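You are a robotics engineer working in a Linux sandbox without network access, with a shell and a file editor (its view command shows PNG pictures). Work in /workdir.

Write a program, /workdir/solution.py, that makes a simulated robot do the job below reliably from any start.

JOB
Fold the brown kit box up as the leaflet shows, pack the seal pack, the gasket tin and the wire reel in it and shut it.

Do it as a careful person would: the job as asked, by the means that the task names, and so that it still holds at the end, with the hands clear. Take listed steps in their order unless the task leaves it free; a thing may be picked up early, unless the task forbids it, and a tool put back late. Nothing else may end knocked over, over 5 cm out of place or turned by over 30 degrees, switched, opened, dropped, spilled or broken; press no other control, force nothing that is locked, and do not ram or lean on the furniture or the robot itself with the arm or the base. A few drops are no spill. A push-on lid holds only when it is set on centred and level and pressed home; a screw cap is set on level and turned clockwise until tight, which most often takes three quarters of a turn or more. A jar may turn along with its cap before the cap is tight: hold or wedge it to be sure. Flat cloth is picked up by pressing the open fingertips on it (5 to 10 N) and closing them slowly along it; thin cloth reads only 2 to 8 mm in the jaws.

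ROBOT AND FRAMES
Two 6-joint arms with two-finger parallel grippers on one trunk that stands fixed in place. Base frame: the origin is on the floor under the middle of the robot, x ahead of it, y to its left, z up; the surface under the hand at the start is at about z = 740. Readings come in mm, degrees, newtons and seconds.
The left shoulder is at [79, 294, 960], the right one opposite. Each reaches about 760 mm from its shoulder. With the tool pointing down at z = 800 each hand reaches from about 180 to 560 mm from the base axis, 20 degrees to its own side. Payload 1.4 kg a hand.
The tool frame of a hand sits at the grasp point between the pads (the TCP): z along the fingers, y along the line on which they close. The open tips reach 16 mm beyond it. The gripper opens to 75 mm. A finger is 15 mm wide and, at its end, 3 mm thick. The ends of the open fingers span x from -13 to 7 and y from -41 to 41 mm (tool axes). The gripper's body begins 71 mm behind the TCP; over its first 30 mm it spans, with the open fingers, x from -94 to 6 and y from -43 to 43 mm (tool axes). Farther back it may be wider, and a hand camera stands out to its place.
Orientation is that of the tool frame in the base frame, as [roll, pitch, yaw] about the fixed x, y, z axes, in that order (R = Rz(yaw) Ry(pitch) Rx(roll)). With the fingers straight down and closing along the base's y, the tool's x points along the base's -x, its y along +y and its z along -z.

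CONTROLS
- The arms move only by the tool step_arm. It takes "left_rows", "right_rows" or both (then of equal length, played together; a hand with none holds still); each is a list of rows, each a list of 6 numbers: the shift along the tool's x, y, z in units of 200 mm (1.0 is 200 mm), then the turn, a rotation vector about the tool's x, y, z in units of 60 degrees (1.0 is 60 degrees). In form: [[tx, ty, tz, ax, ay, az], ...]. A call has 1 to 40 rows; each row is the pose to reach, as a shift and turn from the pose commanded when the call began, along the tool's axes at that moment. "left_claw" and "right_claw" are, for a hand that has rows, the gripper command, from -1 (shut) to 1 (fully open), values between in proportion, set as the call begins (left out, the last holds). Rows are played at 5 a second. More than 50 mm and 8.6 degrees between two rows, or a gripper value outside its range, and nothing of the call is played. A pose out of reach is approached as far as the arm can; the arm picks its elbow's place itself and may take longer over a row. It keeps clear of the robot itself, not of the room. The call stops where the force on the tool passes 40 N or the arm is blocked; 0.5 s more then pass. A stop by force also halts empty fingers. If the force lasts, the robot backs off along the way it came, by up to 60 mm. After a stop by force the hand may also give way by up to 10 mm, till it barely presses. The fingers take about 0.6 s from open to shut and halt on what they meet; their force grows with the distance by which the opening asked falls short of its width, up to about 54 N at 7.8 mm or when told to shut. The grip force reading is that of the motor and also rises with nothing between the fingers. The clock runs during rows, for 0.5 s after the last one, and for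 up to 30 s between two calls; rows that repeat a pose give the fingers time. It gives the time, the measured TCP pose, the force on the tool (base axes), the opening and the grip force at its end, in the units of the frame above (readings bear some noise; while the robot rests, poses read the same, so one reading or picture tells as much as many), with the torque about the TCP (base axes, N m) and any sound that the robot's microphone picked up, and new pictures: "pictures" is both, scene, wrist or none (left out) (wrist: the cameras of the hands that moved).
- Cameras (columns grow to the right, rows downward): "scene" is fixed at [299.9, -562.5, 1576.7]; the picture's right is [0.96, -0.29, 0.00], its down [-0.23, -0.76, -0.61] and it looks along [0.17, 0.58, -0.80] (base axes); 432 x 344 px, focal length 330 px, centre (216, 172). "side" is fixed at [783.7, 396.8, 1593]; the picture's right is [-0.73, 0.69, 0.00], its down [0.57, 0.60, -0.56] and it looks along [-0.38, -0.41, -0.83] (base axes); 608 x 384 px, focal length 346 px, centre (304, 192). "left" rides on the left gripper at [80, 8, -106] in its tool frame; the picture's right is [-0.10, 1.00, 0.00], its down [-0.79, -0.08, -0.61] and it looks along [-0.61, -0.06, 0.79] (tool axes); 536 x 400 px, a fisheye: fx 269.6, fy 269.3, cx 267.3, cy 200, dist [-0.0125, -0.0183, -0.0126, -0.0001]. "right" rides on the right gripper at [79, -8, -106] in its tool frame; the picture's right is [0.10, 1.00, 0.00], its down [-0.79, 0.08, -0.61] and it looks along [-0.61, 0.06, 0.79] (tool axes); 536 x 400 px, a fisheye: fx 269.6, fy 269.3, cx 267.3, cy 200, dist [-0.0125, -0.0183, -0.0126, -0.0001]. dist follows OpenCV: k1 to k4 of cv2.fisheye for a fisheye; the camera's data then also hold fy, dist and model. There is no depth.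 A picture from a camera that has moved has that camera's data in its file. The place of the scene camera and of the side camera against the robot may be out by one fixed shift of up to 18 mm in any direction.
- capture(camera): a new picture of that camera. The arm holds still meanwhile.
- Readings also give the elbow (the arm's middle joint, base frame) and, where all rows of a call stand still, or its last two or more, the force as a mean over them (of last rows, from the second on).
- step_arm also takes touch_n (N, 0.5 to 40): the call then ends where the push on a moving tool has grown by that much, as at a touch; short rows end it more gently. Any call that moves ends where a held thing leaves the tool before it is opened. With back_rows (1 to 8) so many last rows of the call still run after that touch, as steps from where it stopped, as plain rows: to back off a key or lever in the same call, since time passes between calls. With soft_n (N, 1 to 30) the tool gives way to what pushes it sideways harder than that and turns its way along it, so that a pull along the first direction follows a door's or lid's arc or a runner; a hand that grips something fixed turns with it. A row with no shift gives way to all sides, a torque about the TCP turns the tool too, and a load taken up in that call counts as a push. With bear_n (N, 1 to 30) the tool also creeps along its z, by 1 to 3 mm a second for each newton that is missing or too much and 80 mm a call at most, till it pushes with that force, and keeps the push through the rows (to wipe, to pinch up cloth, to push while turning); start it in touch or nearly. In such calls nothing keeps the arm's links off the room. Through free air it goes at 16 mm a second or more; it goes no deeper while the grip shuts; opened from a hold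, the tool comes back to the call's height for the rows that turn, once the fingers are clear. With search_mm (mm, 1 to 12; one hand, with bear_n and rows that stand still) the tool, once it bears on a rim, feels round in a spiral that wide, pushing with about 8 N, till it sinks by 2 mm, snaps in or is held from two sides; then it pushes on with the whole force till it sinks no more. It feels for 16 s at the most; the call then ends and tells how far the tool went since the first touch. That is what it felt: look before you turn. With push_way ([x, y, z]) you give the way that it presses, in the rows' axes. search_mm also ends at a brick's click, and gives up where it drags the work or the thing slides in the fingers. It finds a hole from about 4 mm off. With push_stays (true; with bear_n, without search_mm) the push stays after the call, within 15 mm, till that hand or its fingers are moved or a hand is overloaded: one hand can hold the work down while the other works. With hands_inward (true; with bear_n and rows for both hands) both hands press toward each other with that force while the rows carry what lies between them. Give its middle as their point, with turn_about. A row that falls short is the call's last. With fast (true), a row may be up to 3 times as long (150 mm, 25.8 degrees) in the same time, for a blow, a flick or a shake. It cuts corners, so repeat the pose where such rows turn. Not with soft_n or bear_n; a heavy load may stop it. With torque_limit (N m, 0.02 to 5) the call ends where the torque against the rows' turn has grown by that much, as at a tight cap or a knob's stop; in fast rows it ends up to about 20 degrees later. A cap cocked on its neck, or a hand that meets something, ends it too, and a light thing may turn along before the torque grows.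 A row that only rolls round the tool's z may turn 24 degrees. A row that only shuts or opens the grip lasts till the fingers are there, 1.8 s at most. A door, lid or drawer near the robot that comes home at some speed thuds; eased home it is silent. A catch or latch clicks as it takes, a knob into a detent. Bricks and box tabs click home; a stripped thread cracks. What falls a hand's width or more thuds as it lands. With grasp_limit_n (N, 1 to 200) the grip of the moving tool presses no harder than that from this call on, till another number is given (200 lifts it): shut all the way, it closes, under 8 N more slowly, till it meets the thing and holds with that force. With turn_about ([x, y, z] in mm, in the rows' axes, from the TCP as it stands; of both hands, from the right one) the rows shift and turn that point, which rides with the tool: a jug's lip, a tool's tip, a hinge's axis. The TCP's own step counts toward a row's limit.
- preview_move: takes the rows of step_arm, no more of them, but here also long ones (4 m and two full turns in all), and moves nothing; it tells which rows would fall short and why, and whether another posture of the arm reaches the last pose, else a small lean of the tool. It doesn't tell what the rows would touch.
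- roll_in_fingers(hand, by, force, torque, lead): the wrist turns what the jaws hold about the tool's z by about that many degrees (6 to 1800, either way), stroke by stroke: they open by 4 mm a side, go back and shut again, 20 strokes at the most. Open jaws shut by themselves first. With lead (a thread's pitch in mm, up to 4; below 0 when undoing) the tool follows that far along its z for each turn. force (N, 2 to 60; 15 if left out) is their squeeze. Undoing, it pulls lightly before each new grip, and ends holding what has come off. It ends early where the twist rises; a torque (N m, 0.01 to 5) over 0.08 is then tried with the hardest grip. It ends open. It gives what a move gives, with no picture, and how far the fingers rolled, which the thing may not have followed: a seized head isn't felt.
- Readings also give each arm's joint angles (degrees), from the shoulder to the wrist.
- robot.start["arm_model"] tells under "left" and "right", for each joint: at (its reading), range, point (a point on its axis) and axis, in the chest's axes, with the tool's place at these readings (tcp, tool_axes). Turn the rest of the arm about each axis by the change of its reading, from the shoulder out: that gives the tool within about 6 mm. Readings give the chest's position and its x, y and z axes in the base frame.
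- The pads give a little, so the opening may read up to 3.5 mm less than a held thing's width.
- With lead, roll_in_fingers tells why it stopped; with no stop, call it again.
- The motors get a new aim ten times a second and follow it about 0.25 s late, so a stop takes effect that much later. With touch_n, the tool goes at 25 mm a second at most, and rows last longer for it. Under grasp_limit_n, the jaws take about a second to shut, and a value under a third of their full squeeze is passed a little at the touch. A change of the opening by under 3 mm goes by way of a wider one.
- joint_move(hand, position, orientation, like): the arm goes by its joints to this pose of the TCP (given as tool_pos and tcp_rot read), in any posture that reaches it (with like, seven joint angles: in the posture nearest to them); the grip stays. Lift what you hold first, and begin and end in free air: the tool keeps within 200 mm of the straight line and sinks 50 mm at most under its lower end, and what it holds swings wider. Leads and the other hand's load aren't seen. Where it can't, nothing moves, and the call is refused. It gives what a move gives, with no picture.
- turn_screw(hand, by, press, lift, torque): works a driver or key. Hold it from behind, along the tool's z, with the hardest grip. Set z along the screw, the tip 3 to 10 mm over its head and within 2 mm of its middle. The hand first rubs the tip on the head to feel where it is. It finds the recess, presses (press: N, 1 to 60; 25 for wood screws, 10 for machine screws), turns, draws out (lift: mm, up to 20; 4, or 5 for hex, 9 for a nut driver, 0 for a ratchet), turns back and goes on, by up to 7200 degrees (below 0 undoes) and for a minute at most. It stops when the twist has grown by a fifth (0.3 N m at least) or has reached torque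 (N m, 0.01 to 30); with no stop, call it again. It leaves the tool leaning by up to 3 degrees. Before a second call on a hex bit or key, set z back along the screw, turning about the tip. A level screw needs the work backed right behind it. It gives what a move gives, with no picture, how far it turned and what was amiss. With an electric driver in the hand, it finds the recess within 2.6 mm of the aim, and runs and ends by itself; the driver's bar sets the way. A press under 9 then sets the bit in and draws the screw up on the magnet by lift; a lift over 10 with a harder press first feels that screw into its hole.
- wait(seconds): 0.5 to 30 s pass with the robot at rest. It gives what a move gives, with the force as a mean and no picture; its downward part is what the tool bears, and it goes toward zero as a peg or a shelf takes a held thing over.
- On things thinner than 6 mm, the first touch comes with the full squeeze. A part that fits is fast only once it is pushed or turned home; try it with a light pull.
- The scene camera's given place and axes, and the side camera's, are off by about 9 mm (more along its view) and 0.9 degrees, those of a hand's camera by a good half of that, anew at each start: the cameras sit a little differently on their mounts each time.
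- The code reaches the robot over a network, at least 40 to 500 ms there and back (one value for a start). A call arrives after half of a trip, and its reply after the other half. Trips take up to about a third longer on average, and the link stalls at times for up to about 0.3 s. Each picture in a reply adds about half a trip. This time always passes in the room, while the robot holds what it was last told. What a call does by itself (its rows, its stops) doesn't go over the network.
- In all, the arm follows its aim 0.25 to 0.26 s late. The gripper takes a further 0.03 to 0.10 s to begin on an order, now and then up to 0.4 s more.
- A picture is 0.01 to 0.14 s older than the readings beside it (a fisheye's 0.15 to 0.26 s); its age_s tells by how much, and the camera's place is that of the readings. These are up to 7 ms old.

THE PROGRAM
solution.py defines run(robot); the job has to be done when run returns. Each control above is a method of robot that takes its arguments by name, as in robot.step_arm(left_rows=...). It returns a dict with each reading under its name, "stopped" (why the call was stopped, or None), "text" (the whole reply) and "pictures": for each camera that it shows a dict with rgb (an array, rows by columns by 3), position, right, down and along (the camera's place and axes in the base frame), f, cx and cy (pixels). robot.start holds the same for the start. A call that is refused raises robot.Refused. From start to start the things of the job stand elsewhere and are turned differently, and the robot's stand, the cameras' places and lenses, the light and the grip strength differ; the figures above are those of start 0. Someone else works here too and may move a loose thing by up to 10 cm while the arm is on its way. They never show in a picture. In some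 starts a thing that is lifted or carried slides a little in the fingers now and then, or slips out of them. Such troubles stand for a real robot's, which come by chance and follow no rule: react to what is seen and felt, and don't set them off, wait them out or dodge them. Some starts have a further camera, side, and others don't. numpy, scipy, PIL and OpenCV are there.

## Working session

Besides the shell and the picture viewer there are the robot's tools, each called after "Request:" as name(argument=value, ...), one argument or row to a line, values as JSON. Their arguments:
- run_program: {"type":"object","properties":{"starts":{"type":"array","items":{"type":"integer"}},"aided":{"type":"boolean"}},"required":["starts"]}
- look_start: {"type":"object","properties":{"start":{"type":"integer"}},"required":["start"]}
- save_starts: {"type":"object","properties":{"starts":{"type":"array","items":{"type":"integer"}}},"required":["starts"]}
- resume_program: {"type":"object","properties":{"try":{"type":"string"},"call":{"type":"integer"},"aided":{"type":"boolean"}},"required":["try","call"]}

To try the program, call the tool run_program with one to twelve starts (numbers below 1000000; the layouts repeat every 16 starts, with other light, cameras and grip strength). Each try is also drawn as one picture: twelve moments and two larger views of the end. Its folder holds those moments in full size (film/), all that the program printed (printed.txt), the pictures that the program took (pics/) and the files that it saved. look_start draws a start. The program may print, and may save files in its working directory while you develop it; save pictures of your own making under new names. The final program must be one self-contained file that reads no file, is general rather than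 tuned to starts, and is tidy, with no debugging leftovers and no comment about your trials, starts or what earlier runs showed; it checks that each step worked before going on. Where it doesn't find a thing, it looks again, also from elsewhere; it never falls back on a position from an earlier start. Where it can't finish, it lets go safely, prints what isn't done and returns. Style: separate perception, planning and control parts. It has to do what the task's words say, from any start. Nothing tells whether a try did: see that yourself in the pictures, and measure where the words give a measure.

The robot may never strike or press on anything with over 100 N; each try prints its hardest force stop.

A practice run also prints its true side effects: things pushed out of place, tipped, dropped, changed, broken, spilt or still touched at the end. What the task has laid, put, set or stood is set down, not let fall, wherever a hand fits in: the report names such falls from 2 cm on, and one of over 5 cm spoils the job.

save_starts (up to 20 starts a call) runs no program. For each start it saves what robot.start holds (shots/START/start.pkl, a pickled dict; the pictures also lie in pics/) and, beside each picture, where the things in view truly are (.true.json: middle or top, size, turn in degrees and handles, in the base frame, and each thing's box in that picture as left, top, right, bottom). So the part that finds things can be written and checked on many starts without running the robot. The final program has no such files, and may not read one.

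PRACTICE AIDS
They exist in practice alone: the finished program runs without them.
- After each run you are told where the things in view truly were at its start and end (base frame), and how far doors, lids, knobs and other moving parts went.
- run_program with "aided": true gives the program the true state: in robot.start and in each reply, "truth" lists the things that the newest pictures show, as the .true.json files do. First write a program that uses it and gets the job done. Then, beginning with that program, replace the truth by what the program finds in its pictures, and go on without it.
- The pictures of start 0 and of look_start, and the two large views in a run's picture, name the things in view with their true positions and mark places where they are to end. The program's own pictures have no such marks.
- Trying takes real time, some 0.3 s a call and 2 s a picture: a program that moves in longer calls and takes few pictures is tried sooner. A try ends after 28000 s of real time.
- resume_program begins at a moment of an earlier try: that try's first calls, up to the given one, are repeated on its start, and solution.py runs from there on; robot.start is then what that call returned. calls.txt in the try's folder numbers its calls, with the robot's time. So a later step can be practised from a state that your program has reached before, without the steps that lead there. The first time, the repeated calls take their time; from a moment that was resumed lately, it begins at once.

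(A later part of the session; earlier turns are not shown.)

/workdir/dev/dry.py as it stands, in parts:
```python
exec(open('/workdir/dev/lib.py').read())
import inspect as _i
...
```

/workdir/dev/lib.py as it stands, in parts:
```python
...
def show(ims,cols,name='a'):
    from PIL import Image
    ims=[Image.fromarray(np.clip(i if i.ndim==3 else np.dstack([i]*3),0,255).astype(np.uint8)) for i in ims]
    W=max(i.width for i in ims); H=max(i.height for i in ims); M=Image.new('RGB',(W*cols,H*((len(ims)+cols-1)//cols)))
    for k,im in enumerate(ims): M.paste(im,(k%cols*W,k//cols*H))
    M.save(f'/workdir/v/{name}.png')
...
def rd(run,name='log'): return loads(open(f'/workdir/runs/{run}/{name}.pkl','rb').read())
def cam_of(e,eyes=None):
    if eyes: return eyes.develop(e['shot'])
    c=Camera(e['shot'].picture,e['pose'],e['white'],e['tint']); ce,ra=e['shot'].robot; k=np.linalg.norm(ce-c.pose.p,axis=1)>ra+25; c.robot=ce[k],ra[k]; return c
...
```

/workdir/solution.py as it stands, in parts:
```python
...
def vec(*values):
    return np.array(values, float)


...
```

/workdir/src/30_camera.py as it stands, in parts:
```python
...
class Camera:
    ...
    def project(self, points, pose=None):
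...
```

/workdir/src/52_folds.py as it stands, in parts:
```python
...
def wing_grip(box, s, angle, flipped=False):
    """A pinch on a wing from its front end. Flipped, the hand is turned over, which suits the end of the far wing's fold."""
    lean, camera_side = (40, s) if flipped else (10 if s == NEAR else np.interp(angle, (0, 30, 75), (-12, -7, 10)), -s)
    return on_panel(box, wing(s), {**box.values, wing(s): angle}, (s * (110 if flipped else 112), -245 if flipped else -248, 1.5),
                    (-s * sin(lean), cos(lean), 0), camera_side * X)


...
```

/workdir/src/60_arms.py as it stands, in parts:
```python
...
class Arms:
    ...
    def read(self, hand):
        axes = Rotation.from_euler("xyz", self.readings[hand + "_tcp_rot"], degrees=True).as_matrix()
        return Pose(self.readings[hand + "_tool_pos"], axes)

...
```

```bash
cd /workdir; sed -i 's/(0, 30, 75), (-12, -7, 10)/(0, 30, 75), (-14, -8, 10)/' src/52_folds.py; cat > /tmp/a.py <<'E'
exec(open('/workdir/dev/lib.py').read())
ims=[]
for s in (4,13,14):
    run=f'063_start{s}'; out,S=rd(run,'out'); L=rd(run)
    for name,tag,p,ks,T in out:
        if tag=='up': continue
        c=vec(*T['centre']); cam=cam_of(L[ks[0]]); px=cam.project(c); x,y=np.clip(px.round().astype(int),60,(536-60,400-60))
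        im=cv2.resize(cam.rgb[y-60:y+60,x-60:x+60],(240,240),interpolation=cv2.INTER_CUBIC); im=np.clip(im,0,255).astype(np.uint8).copy()
        cv2.putText(im,f'{s} {name[:4]} {tag} z{c[2]-740:.0f}',(3,14),0,.5,(255,0,0)); ims.append(im); print(s,name,tag,p.round(),T)
show(ims,6)
E
python3 /tmp/a.py | cut -c1-260
```

```text
4 seal pack side [277. 349. 740.] {'name': 'seal pack', 'centre': [268.0, 360.0, 760.0], 'size': [62.0, 40.0, 20.0], 'yaw': 2.0, 'tilt': 90, 'foot_top_z': [740.0, 780.0], 'call': 94}
4 seal pack down [277. 349. 740.] {'name': 'seal pack', 'centre': [268.0, 361.0, 757.0], 'size': [62.0, 40.0, 20.0], 'yaw': 0.0, 'tilt': 166, 'foot_top_z': [740.0, 773.0], 'call': 98}
4 gasket tin side [501. 314. 740.] {'name': 'gasket tin', 'centre': [492.0, 331.0, 749.0], 'size': [48.0, 48.0, 19.0], 'yaw': 125.0, 'tilt': 0, 'foot_top_z': [740.0, 759.0], 'call': 98}
4 wire reel side [ 252. -357.  740.] {'name': 'wire reel', 'centre': [278.0, -351.0, 749.0], 'size': [44.0, 44.0, 19.0], 'yaw': 158.0, 'tilt': 0, 'foot_top_z': [740.0, 759.0], 'call': 98}
4 wire reel down [ 252. -357.  740.] {'name': 'wire reel', 'centre': [278.0, -351.0, 749.0], 'size': [44.0, 44.0, 19.0], 'yaw': 158.0, 'tilt': 0, 'foot_top_z': [740.0, 759.0], 'call': 98}
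13 seal pack side [354. 350. 740.] {'name': 'seal pack', 'centre': [372.0, 346.0, 760.0], 'size': [62.0, 40.0, 20.0], 'yaw': 0.0, 'tilt': 90, 'foot_top_z': [740.0, 780.0], 'call': 83}
13 seal pack down [354. 350. 740.] {'name': 'seal pack', 'centre': [373.0, 349.0, 750.0], 'size': [62.0, 40.0, 20.0], 'yaw': -1.0, 'tilt': 180, 'foot_top_z': [740.0, 760.0], 'call': 95}
13 gasket tin side [497. 305. 740.] {'name': 'gasket tin', 'centre': [506.0, 303.0, 764.0], 'size': [48.0, 48.0, 19.0], 'yaw': 169.0, 'tilt': 87, 'foot_top_z': [735.0, 793.0], 'call': 113}
13 gasket tin down [497. 305. 740.] {'name': 'gasket tin', 'centre': [513.0, 306.0, 749.0], 'size': [48.0, 48.0, 19.0], 'yaw': -121.0, 'tilt': 180, 'foot_top_z': [740.0, 759.0], 'call': 125}
13 wire reel side [ 462. -502.  740.] {'name': 'wire reel', 'centre': [465.0, -503.0, 762.0], 'size': [44.0, 44.0, 19.0], 'yaw': 1.0, 'tilt': 90, 'foot_top_z': [733.0, 791.0], 'call': 143}
13 wire reel down [ 462. -502.  740.] {'name': 'wire reel', 'centre': [486.0, -514.0, 749.0], 'size': [44.0, 44.0, 19.0], 'yaw': 44.0, 'tilt': 180, 'foot_top_z': [740.0, 759.0], 'call': 155}
14 seal pack side [559. 300. 740.] {'name': 'seal pack', 'centre': [553.0, 298.0, 760.0], 'size': [62.0, 40.0, 20.0], 'yaw': -179.0, 'tilt': 90, 'foot_top_z': [740.0, 780.0], 'call': 109}
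14 seal pack down [559. 300. 740.] {'name': 'seal pack', 'centre': [552.0, 300.0, 750.0], 'size': [62.0, 40.0, 20.0], 'yaw': 180.0, 'tilt': 180, 'foot_top_z': [740.0, 760.0], 'call': 121}
14 gasket tin side [329. 313. 740.] {'name': 'gasket tin', 'centre': [344.0, 377.0, 749.0], 'size': [48.0, 48.0, 19.0], 'yaw': -86.0, 'tilt': 0, 'foot_top_z': [740.0, 759.0], 'call': 139}
14 gasket tin down [329. 313. 740.] {'name': 'gasket tin', 'centre': [344.0, 377.0, 749.0], 'size': [48.0, 48.0, 19.0], 'yaw': -86.0, 'tilt': 0, 'foot_top_z': [740.0, 759.0], 'call': 151}
14 wire reel side [ 313. -423.  740.] {'name': 'wire reel', 'centre': [293.0, -417.0, 762.0], 'size': [44.0, 44.0, 19.0], 'yaw': -178.0, 'tilt': 90, 'foot_top_z': [735.0, 789.0], 'call': 169}
14 wire reel down [ 313. -423.  740.] {'name': 'wire reel', 'centre': [305.0, -434.0, 749.0], 'size': [44.0, 44.0, 19.0], 'yaw': -130.0, 'tilt': 180, 'foot_top_z': [740.0, 759.0], 'call': 181}
```

View /workdir/v/a.png

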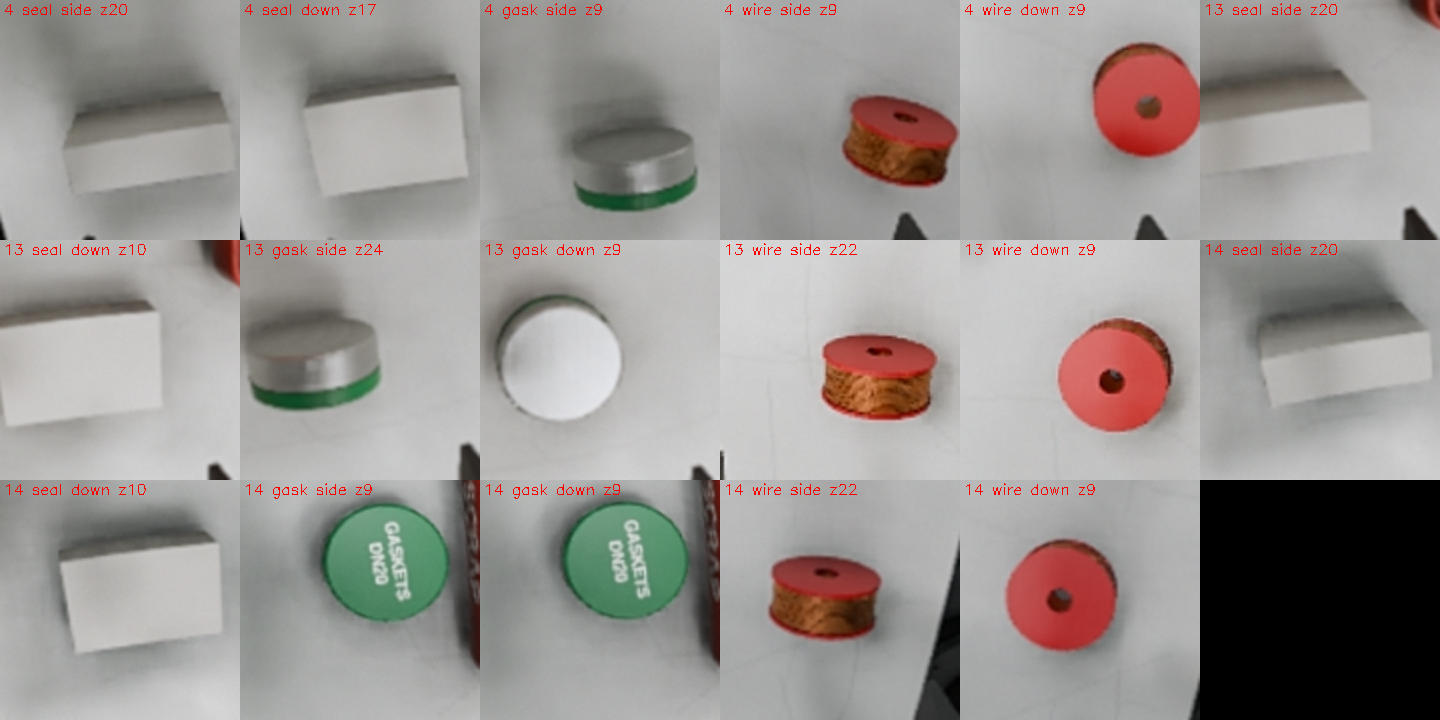

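```bash
cd /workdir; ls; wc -l src/*; cat dev/e_full.py; cat dev/mk.py; ls runs | tail -30
```

```text
dev
old
pics
runs
shots
solution.py
src
start0
v
   225 src/10_geometry.py
   132 src/20_box.py
   168 src/30_camera.py
   202 src/33_fit.py
    44 src/36_calibrate.py
   152 src/38_items.py
   132 src/40_plan.py
    55 src/50_views.py
   172 src/52_folds.py
    90 src/55_handling.py
   146 src/60_arms.py
    57 src/65_eyes.py
    76 src/67_scene.py
   292 src/70_folder.py
    68 src/75_packer.py
   147 src/80_job.py
  2158 total
def run(robot):
    traced('lock_front',['front wall','wall top','inner wall','near front ear','near side'],times=2)
    traced('shut',['back wall','lid','flap','near wing','far wing'],times=2)
    dev_run(robot)
import sys,glob,base64,zlib
# mk.py [exp.py [state.pkl...]]   (no argument: the final program)
s=''.join(open(f).read() for f in sorted(glob.glob('/workdir/src/*.py')))
if len(sys.argv)>1:
    s+=open('/workdir/dev/rig.py').read()
    if len(sys.argv)>2: s+='\nSTATE=zlib.decompress(base64.b64decode(%r))\n'%base64.b64encode(zlib.compress(open(sys.argv[2],'rb').read()))
    s+=open(sys.argv[1]).read()
compile(s,'s','exec'); open('/workdir/solution.py','w').write(s)
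060_start0
060_start11
060_start12
060_start2
060_start3
060_start5
061_start1
061_start10
061_start15
061_start4
061_start6
061_start7
061_start8
061_start9
062_start6
063_start13
063_start14
063_start4
064_start1
064_start13
064_start14
064_start15
064_start4
064_start6
064_start7
064_start9
065_start4
066_start4
067_start13
067_start4
```

```bash
cd /workdir; cat src/00* src/10* src/20* src/30* 2>/dev/null
```

```text
import math
from collections import namedtuple
from contextlib import contextmanager, suppress
from functools import cached_property, partial

import cv2
import numpy as np
from scipy.optimize import least_squares, lsq_linear
from scipy.spatial.transform import Rotation

HANDS = ("left", "right")
TABLE_Z = 740.0
X, Y, Z = np.eye(3)
TIP = np.array([3.0, 0, 16])  # between the fingertips, in the tool frame


def other_hand(hand):
    return HANDS[1 - HANDS.index(hand)]


# ---------------------------------------------------------------- geometry

def vec(*values):
    return np.array(values, float)


def unit(v):
    v = np.asarray(v, float)
    return v / np.linalg.norm(v)


def sin(degrees):
    return math.sin(math.radians(degrees))


def cos(degrees):
    return math.cos(math.radians(degrees))


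def turn(axis, degrees):
    """Rotation matrix about a unit axis."""
    x, y, z = axis
    k = np.array([[0, -z, y], [z, 0, -x], [-y, x, 0]])
    return np.eye(3) + sin(degrees) * k + (1 - cos(degrees)) * (k @ k)


def from_rotvec(degrees):
    angle = math.sqrt(degrees[0] ** 2 + degrees[1] ** 2 + degrees[2] ** 2)
    return turn(np.asarray(degrees) / angle, angle) if angle > 1e-9 else np.eye(3)


def to_rotvec(matrix):
    return Rotation.from_matrix(matrix).as_rotvec(degrees=True)


class Pose:
    """A rigid placement: position p (mm) and axes R."""

    force, point = np.zeros(3), TIP

    def __init__(self, p=(0, 0, 0), R=None):
        self.p = np.array(p, float)
        self.R = np.eye(3) if R is None else R

    def __matmul__(self, other):
        return Pose(self.p + self.R @ other.p, self.R @ other.R)

    def __call__(self, points):
        return np.asarray(points, float) @ self.R.T + self.p

    def inverse(self):
        return Pose(-self.R.T @ self.p, self.R.T)

    def shifted(self, shift):
        return Pose(self.p + shift, self.R)

    def towards(self, other, share):
        return Pose(self.p + (other.p - self.p) * share,
                    self.R @ from_rotvec(to_rotvec(self.R.T @ other.R) * share))

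    def gap(self, other):
        """Distance (mm) and angle (degrees) to another pose."""
        return np.linalg.norm(other.p - self.p), np.linalg.norm(to_rotvec(self.R.T @ other.R))


class Push(Pose):
    """A tool pose at which a point of the fingers is to exert a force (N)."""

    def __init__(self, pose, force, point=TIP):
        super().__init__(pose.p, pose.R)
        self.force = np.array(force, float)
        self.point = point


def small_pose(six):
    return Pose(six[:3], from_rotvec(six[3:6]))


def table_pose(x, y, yaw):
    return Pose((x, y, TABLE_Z), turn(Z, yaw))


def tool_axes(along, camera_side):
    """Tool axes with the fingers along one direction and the camera towards another."""
    z = unit(along)
    x = unit(np.asarray(camera_side, float) - z * np.dot(camera_side, z))
    return np.column_stack([x, np.cross(z, x), z])


class Kinematics:
    """One arm as its motors see it, and a calibrated map to where the tool truly is."""

    # prior spread of: joint zeros, sag per N m, foot of the arm, camera mount
    SPREAD = np.array([2.5] * 6 + [0.05, 0.08, 0.08, 0.6, 0.6, 0.2] + [6] * 3 + [0.6] * 3 + [5] * 3 + [0.5] * 3)

    STIFFNESS = vec(80, 80, 80, 10, 10, 10)  # N m per radian
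    SPARE, LEAST_ELBOW = vec(2, 2, 26, 2, 2, 2), 20  # degrees

    def __init__(self, start, hand):
        model = start["arm_model"][hand]
        used = [i for i, axis in enumerate(model["axis"]) if np.linalg.norm(axis) > 0.5]
        chest = Pose(start["chest position"], np.array(start["chest axes"]).T)
        self.used = used
        self.home = np.array(model["at"])[used]
        self.limits = np.array(model["range"])[used]
        self.points = chest(np.array(model["point"])[used])
        self.axes = [unit(chest.R @ model["axis"][i]) for i in used]
        axes = Rotation.from_matrix(chest.R @ np.array(model["tool_axes"]).T).as_matrix()
        self.tool = Pose(chest(model["tcp"]), axes)
        self.errors = np.zeros(len(self.SPREAD))
        self.mount = Pose()
        self.tool_in_camera = Pose()

    def chain(self, joints):
        """Tool pose, and a point and the direction of each joint's axis."""
        R, t, points, axes = np.eye(3), np.zeros(3), [], []
        for point, axis, angle in zip(self.points, self.axes, joints - self.home):
            p, a = R @ point + t, R @ axis
            step = turn(a, angle)
            R, t = step @ R, step @ (t - p) + p
            points.append(p)
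            axes.append(a)
        return Pose(t, R) @ self.tool, np.array(points), np.array(axes)

    def solve(self, pose, joints=None, spare=0):
        """Joint angles for a pose, and by how much they miss it. At a limit the tool leans about its fingertips."""
        joints = np.array(self.home if joints is None else joints, float)
        low, high = self.limits[:, 0] + spare, self.limits[:, 1] - spare
        weights, damping = np.ones(6), 5.5 * np.eye(6)
        for _ in range(40):
            tool, points, axes = self.chain(joints)
            tip = tool(TIP)
            miss = np.r_[pose(TIP) - tip, 3.5 * to_rotvec(pose.R @ tool.R.T)]
            jacobian = np.vstack([np.cross(axes, tip - points).T, 200 * axes.T])
            step = np.degrees(np.linalg.solve(jacobian.T @ jacobian + damping ** 2, jacobian.T @ miss))
            if (((joints > high - 0.1) & (step > 0)) | ((joints < low + 0.1) & (step < 0))).any():
                weights[3:] = 0.1
            if weights[3] < 1:
                step = np.degrees(lsq_linear(np.vstack([jacobian * weights[:, None], damping]), np.r_[miss * weights, np.zeros(6)],
                                             np.radians([low - joints, high - joints]), "bvls").x)
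            joints = np.clip(joints + step * min(1, 20 / (np.abs(step).max() + 1e-9)), low, high)
            if np.abs(step).max() < 0.02:
                break
        return joints, np.linalg.norm(miss)

    def posture(self, joints):
        """Joint angles together with the rough gravity torque on each joint."""
        tool, points, axes = self.chain(joints)
        masses = [(tool((-44, 0, -110)), 10, 6), (points[3], 12, 3), (points[2], 16, 2)]
        torques = np.zeros(6)
        for centre, weight, carried_by in masses:
            arms = centre - points[:carried_by]
            torques[:carried_by] += weight * (arms[:, 0] * axes[:carried_by, 1] - arms[:, 1] * axes[:carried_by, 0]) / 1000
        return joints, torques

    def camera_pose(self, posture, errors=None):
        errors = self.errors if errors is None else errors
        joints, torques = posture
        tool = self.chain(joints + errors[:6] + errors[6:12] * torques)[0]
        centre = Pose((400, 0, 800))
        foot = centre @ small_pose(errors[12:18]) @ centre.inverse()
        return foot @ tool @ Pose(errors[18:21]) @ self.mount @ Pose(R=from_rotvec(errors[21:24]))

    def true_pose(self, joints):
        return self.camera_pose(self.posture(joints)) @ self.tool_in_camera

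    def joints_for(self, true, joints=None):
        """Joint readings at which the tool truly has this pose, as far as the joints' ranges allow."""
        joints = self.solve(true, joints, self.SPARE)[0]
        for _ in range(3):
            spare = self.spare(joints, true)
            joints = self.solve(self.chain(joints)[0] @ self.true_pose(joints).inverse() @ true, joints, spare)[0]
        return joints

    def spare(self, joints, push):
        """How far the readings keep from the ends of their ranges, so that the elbow is bent and the wrist can push.

        The arm truly stands tilted about its tool, which may stretch the elbow and bend the wrist more than is read.
        """
        tool, points, axes = self.chain(joints)
        tilt = to_rotvec(self.true_pose(joints).R @ tool.R.T) * (1, 1, 0)
        jacobian = np.vstack([np.cross(axes, tool.p - points).T, 200 * axes.T])
        more = np.linalg.solve(jacobian.T @ jacobian + 30 * np.eye(6), jacobian[3:].T @ (200 * tilt))
        squares = 2 * joints[2] * more[2]
        elbow = math.sqrt(max(joints[2] ** 2 + squares, self.LEAST_ELBOW ** 2))
        spare = self.SPARE.copy()
        spare[2] = max(spare[2], math.sqrt(self.LEAST_ELBOW ** 2 + max(0, -squares)) - self.limits[2, 0])
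        spare[3] += max(0, self.strain(joints, push)[3], more[3] + (joints[2] + more[2] - elbow) / 2 - 1)
        return spare

    def strain(self, joints, push):
        """How far the soft joints give way (degrees) during a push."""
        tool, points, axes = self.chain(joints)
        return np.degrees(np.cross(axes, (tool(push.point) - points) / 1000) @ push.force / self.STIFFNESS)

    def force_for(self, joints, shift):
        """The force that it takes to move the tips by this much against the soft joints."""
        tool, points, axes = self.chain(joints)
        levers = np.cross(axes, tool(TIP) - points)
        return np.linalg.solve(levers.T @ (levers / self.STIFFNESS[:, None]), shift) * 1000

    def pushing(self, joints, push):
        """The command under which the tool stays at these joints during a push."""
        return self.chain(np.clip(joints + self.strain(joints, push), *(self.limits + (0.5, -0.5)).T))[0]

# ---------------------------------------------------------------- the box

# Box frame: origin on the table under the middle of the base; u away from the robot, v from the lid to the front wall.
CARD = 3.0
NEAR, FAR = -1, 1
FRONT, BACK = 1, -1


class Panel:
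    """A stiff piece of the blank: its outline when flat (anticlockwise), and the crease that joins it to its parent."""

    def __init__(self, parent, outline, crease=(0, 0), outward=(0, 1)):
        self.parent = parent
        self.outline = np.array([(u, v, CARD / 2) for u, v in outline])
        self.crease = vec(*crease, CARD / 2)
        self.axis = np.cross(vec(*outward, 0), Z)
        self.rim, self.rim_normals = rim_points(self.outline, 5)
        hull = self.outline[cv2.convexHull(self.outline[:, :2].astype(np.float32), returnPoints=False)[:, 0]]
        self.normals = np.array([unit(np.cross(b - a, Z)) for a, b in zip(hull, np.roll(hull, -1, 0))])
        self.extents = (self.normals * hull).sum(1)

    def fold(self, angle):
        R = turn(self.axis, angle)
        return Pose(self.crease - R @ self.crease, R)

    def covers(self, points):
        return (points @ self.normals.T < self.extents).all(-1)


def rim_points(outline, spacing):
    """Points along the sides of a level polygon, and the outward direction at each."""
    points, normals = [], []
    for a, b in zip(outline, np.roll(outline, -1, 0)):
        count = round(np.linalg.norm(b - a) / spacing)
        points += [a + (b - a) * (k + 0.5) / count for k in range(count)]
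        normals += [unit(np.cross(b - a, Z))] * count
    return np.array(points), np.array(normals)


def mirrored(half):
    return half + [(-u, v) for u, v in reversed(half)]


def side(s):
    return "near side" if s == NEAR else "far side"


def ear(s, t):
    return ("near " if s == NEAR else "far ") + ("front ear" if t == FRONT else "back ear")


def wing(s):
    return "near wing" if s == NEAR else "far wing"


def make_panels():
    panels = {
        "base": Panel(None, mirrored([(86.5, -81.5), (86.5, 81.5)])),
        "front wall": Panel("base", mirrored([(86.5, 81.5), (86.5, 130.4)]), (0, 81.5), (0, 1)),
        "wall top": Panel("front wall", mirrored([(84.5, 130.4), (84.5, 137.4)]), (0, 130.4), (0, 1)),
        "inner wall": Panel("wall top", mirrored([(83.5, 137.4), (80.5, 184.5), (65, 184.5), (64, 187.3), (30, 187.3),
                                                  (29, 184.5)]), (0, 137.4), (0, 1)),
        "back wall": Panel("base", mirrored([(86.5, -130.5), (86.5, -81.5)]), (0, -81.5), (0, -1)),
        "lid": Panel("back wall", mirrored([(82, -283.5), (82, -130.5)]), (0, -130.5), (0, -1)),
        "flap": Panel("lid", mirrored([(64, -323.5), (77, -283.5)]), (0, -283.5), (0, -1)),
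    }
    for s in (NEAR, FAR):
        def on_side(points):
            return [(s * u, v) for u, v in points][::s]
        panels[side(s)] = Panel("base", on_side([(86.5, -78.2), (135.5, -78.2), (135.5, 78.2), (86.5, 78.2)]),
                                (s * 86.5, 0), (s, 0))
        panels[ear(s, FRONT)] = Panel(side(s), on_side([(89, 78.2), (133.5, 78.2), (133.5, 117.5), (123, 137.3),
                                                        (89, 137.3)]), (0, 78.2), (0, 1))
        panels[ear(s, BACK)] = Panel(side(s), on_side([(89, -135.5), (123, -135.5), (133.3, -114), (133.3, -78.2),
                                                       (89, -78.2)]), (0, -78.2), (0, -1))
        panels[wing(s)] = Panel("lid", on_side([(82, -275.8), (121.7, -260.7), (121.7, -183.5), (112.5, -164.7),
                                                (103.5, -151.9), (94.7, -143.6), (82, -137.2)]), (s * 82, 0), (s, 0))
    return panels


PANELS = make_panels()


def panel_pose(name, angles):
    """Takes points of the flat blank to where they are in the box frame at these crease angles."""
    panel = PANELS[name]
    if panel.parent is None:
        return Pose()
    return panel_pose(panel.parent, angles) @ panel.fold(angles.get(name, 0))


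class Box:
    """Where the box stands (x, y, yaw) and how far each crease is folded."""

    NAMES = ["x", "y", "yaw"] + [name for name in PANELS if name != "base"]

    def __init__(self, values):
        self.values = {name: float(values.get(name, 0)) for name in self.NAMES}
        self.pose = table_pose(self["x"], self["y"], self["yaw"])
        self.panels = {"base": self.pose}
        for name in self.NAMES[3:]:
            self.panels[name] = self.panels[PANELS[name].parent] @ PANELS[name].fold(self[name])

    def __getitem__(self, name):
        return self.values[name]

    def changed(self, values):
        return Box({**self.values, **values})

    def rates(self, name, points):
        """How fast points of a panel move with each of the box's values."""
        rates = np.zeros((len(self.NAMES), len(points), 3))
        rates[:3] = np.broadcast_arrays(X, Y, np.radians(np.cross(Z, points - self.pose.p)))
        while name != "base":
            panel, pose = PANELS[name], self.panels[name]
            rates[self.NAMES.index(name)] = np.radians(np.cross(pose.R @ panel.axis, points - pose(panel.crease)))
            name = panel.parent
        return rates

    def first_hit(self, eye, points):
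        """Where the ray from the eye through each point meets card first, as a share of the way to the point.

        Also gives the upward part of the normal of that face; the more it has, the brighter it is lit.
        """
        first, upward = np.full(len(points), np.inf), np.zeros(len(points))
        for name, panel in PANELS.items():
            pose = self.panels[name]
            start, rays = pose.inverse()(eye), (points - eye) @ pose.R
            share = (CARD / 2 - start[2]) / (rays[:, 2] + 1e-9)
            hit = (share > 0) & (share < first) & panel.covers(start + share[:, None] * rays)
            first[hit], upward[hit] = share[hit], pose.R[2, 2] * np.sign(start[2])
        return first, upward

# ---------------------------------------------------------------- perception

class Camera:
    """A picture with its lens and its place. Colours are balanced, so that the table is grey."""

    def __init__(self, picture, pose=None, white=(1, 1, 1), card_tint=0.3):
        self.rgb = (picture["rgb"] / np.asarray(white)).astype(np.float32)
        self.card_tint = card_tint
        self.robot = np.zeros((0, 3)), np.zeros(0)
        axes = np.column_stack([picture["right"], picture["down"], picture["along"]])
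        self.pose = pose or Pose(picture["position"], Rotation.from_matrix(axes).as_matrix())
        self.focal = vec(picture["f"], picture.get("fy", picture["f"]))
        self.centre = vec(picture["cx"], picture["cy"])
        self.fisheye = picture["dist"] if picture.get("model") == "fisheye" else None

    @cached_property
    def tints(self):
        """Per pixel: the logarithms of red over blue and of red over green."""
        logs = np.log(cv2.GaussianBlur(self.rgb, (0, 0), 0.7) + 6)
        return logs[..., :1] - logs[..., :0:-1]

    @cached_property
    def card(self):
        """Per pixel: from 1 on brown card to -1 on anything else."""
        warm, red = self.tints[..., 0], self.tints[..., 1]
        shade = np.log(np.maximum(0.8 * np.percentile(self.brightness, 92) / (self.brightness + 6), 1))
        brown = np.minimum((warm - 0.2 * shade) / self.card_tint, 1)
        brown *= np.clip(2.5 - np.abs(red - 0.42 * warm) / (0.04 + 0.1 * np.abs(warm)), 0, 1)
        return np.clip((brown - 0.5) / 0.4, -1, 1).astype(np.float32)

    @cached_property
    def brightness(self):
        return cv2.GaussianBlur(self.rgb, (0, 0), 0.7).max(-1)

    @cached_property
    def darkness(self):
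        """Per pixel: the logarithm of how much darker it is than card that lies flat."""
        lit = self.brightness[self.card > 0.5]
        return np.log((np.percentile(lit, 75) if len(lit) else 150) / (self.brightness + 3)).astype(np.float32)

    @cached_property
    def clear(self):
        """Per pixel: 1, or 0 where it is too dark to tell what is there."""
        return ((self.brightness > 0.28 * np.percentile(self.brightness, 92)) | (self.card > 0.5)).astype(np.float32)

    def _stretch(self, angle):
        k, a2 = self.fisheye, angle * angle
        return 1 + a2 * (k[0] + a2 * (k[1] + a2 * (k[2] + a2 * k[3])))

    def project(self, points, pose=None):
        pose = pose or self.pose
        local = (points - pose.p) @ pose.R
        if self.fisheye is None:
            return local[..., :2] / np.maximum(local[..., 2:], 1e-3) * self.focal + self.centre
        radius = np.hypot(local[..., 0], local[..., 1]) + 1e-9
        angle = np.minimum(np.arctan2(radius, local[..., 2]), 1.35)
        return local[..., :2] * (angle * self._stretch(angle) / radius)[..., None] * self.focal + self.centre

    def local_rays(self, pixels):
        m = (np.asarray(pixels, float) - self.centre) / self.focal
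        radius = np.linalg.norm(m, axis=-1) + 1e-9
        angle = np.arctan(radius)
        if self.fisheye is not None:
            for _ in range(12):
                angle = np.minimum(radius / self._stretch(angle), 1.4)
        return np.concatenate([m * (np.sin(angle) / radius)[..., None], np.cos(angle)[..., None]], -1)

    def on_level(self, pixels, z):
        rays = self.local_rays(pixels) @ self.pose.R.T
        return self.pose.p + rays * ((z - self.pose.p[2]) / rays[..., 2])[..., None]

    def sees(self, pixels, margin=6):
        rows, columns = self.rgb.shape[:2]
        inside = ((pixels > margin) & (pixels < (columns - margin, rows - margin))).all(-1)
        if self.fisheye is not None:
            inside &= np.linalg.norm(pixels - self.centre, axis=-1) < 260 - margin
        return inside

    def shows(self, points):
        """Which points lie in the picture with no part of the robot before them."""
        rays = points - self.pose.p
        lengths = np.linalg.norm(rays, axis=-1, keepdims=True)
        centres = self.robot[0] - self.pose.p
        along = np.clip((rays / lengths) @ centres.T, 0, lengths)
        nearest = (centres ** 2).sum(1) - 2 * along * ((rays / lengths) @ centres.T) + along ** 2
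        return self.sees(self.project(points)) & (nearest > self.robot[1] ** 2).all(-1)

    def from_above(self, image, points, unseen=0):
        """An image's values where it shows these points."""
        pixels = self.project(points)
        values = sample(image, pixels)
        values[~self.sees(pixels)] = unseen
        return values


def ramp(values, low, high):
    return np.clip((values - low) / (high - low), 0, 1).astype(np.float32)


def level_grid(xs, ys, height):
    return np.stack(np.broadcast_arrays(xs[:, None], ys, TABLE_Z + height), -1)


def white_of(cameras):
    """The colour cast of one camera, from the table in its pictures; overexposed spots count last."""
    grid = level_grid(np.arange(360, 580, 5), np.arange(-500, 400, 5), 0).reshape(-1, 3)
    colours = []
    for camera in cameras:
        seen = camera.from_above(camera.rgb, grid)
        seen = seen[seen.min(1) > 0.65 * np.percentile(seen.min(1), 90)]
        logs = np.log(seen / seen.mean(1, keepdims=True))
        typical = np.median(logs[seen.min(1) >= np.percentile(seen.min(1), 75)], 0)
        colours.append(seen[np.abs(logs - typical).max(1) < 0.05])
    colours = np.vstack(colours)
    unclipped = colours[colours.max(1) < 250]
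    colours = unclipped if len(unclipped) > 100 else colours
    return np.median(colours / colours.mean(1, keepdims=True), 0)


def sample(image, pixels):
    """Interpolated values of an image at an array of pixel positions."""
    flat = pixels.reshape(-1, 2).astype(np.float32)
    grid = np.vstack([flat, np.zeros((-len(flat) % 1024, 2), np.float32)]).reshape(-1, 1024, 2)
    values = cv2.remap(image, grid[..., 0], grid[..., 1], cv2.INTER_LINEAR)
    return values.reshape((-1,) + image.shape[2:])[:len(flat)].reshape(pixels.shape[:-1] + image.shape[2:])


FINGERTIPS = np.array([[5.5, -39, 16], [5.5, 39, 16]])


def find_fingertip(brightness, near):
    """Pixel of the point of a dark finger that reaches up the picture, or None."""
    x0, y0 = int(near[0]) - 32, int(near[1]) - 30
    window = cv2.resize(brightness[y0:y0 + 72, x0:x0 + 64], None, fx=4, fy=4, interpolation=cv2.INTER_CUBIC)
    dark = np.percentile(window[-40:], 10)
    labels = cv2.connectedComponents((window < dark + 35).astype(np.uint8))[1]
    if not labels[-1].any():
        return None
    ys, xs = np.nonzero(labels == np.bincount(labels[-1][labels[-1] > 0]).argmax())
    top = ys.min()
    column = xs[ys == top][0]
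    if top < 12 or top > 240 or column < 10:
        return None
    behind = np.median(window[max(0, top - 24):top - 6, column - 10:column + 10])
    labels = cv2.connectedComponents((window[top - 10:top + 30] < (dark + behind) / 2).astype(np.uint8))[1]
    label = labels[-1, int(xs[ys == top + 29].mean())]
    ys, xs = np.nonzero(labels == label)
    if label == 0 or behind < dark + 50 or np.ptp(xs) > 70:
        return None
    return vec(x0 + (xs[ys < ys.min() + 8].mean() + 0.5) / 4 - 0.5, y0 + (top - 10 + ys.min()) / 4 - 0.5)


def locate_tool(cameras, mount):
    """The tool's pose in the frame of its camera, from the open fingertips in its pictures."""
    camera, tips = cameras[0], []
    for near in camera.project(FINGERTIPS, mount):
        found = [find_fingertip(c.rgb.max(-1), near) for c in cameras]
        found = [pixel for pixel in found if pixel is not None]
        if not found:
            return None
        tips.append(np.median(found, 0))

    def misfit(d):
        return np.r_[(camera.project(FINGERTIPS, mount @ small_pose(d)) - tips).ravel() / 0.3, d[:3] / 6, d[3:] / 0.5]

    return (mount @ small_pose(least_squares(misfit, np.zeros(6)).x)).inverse()
```

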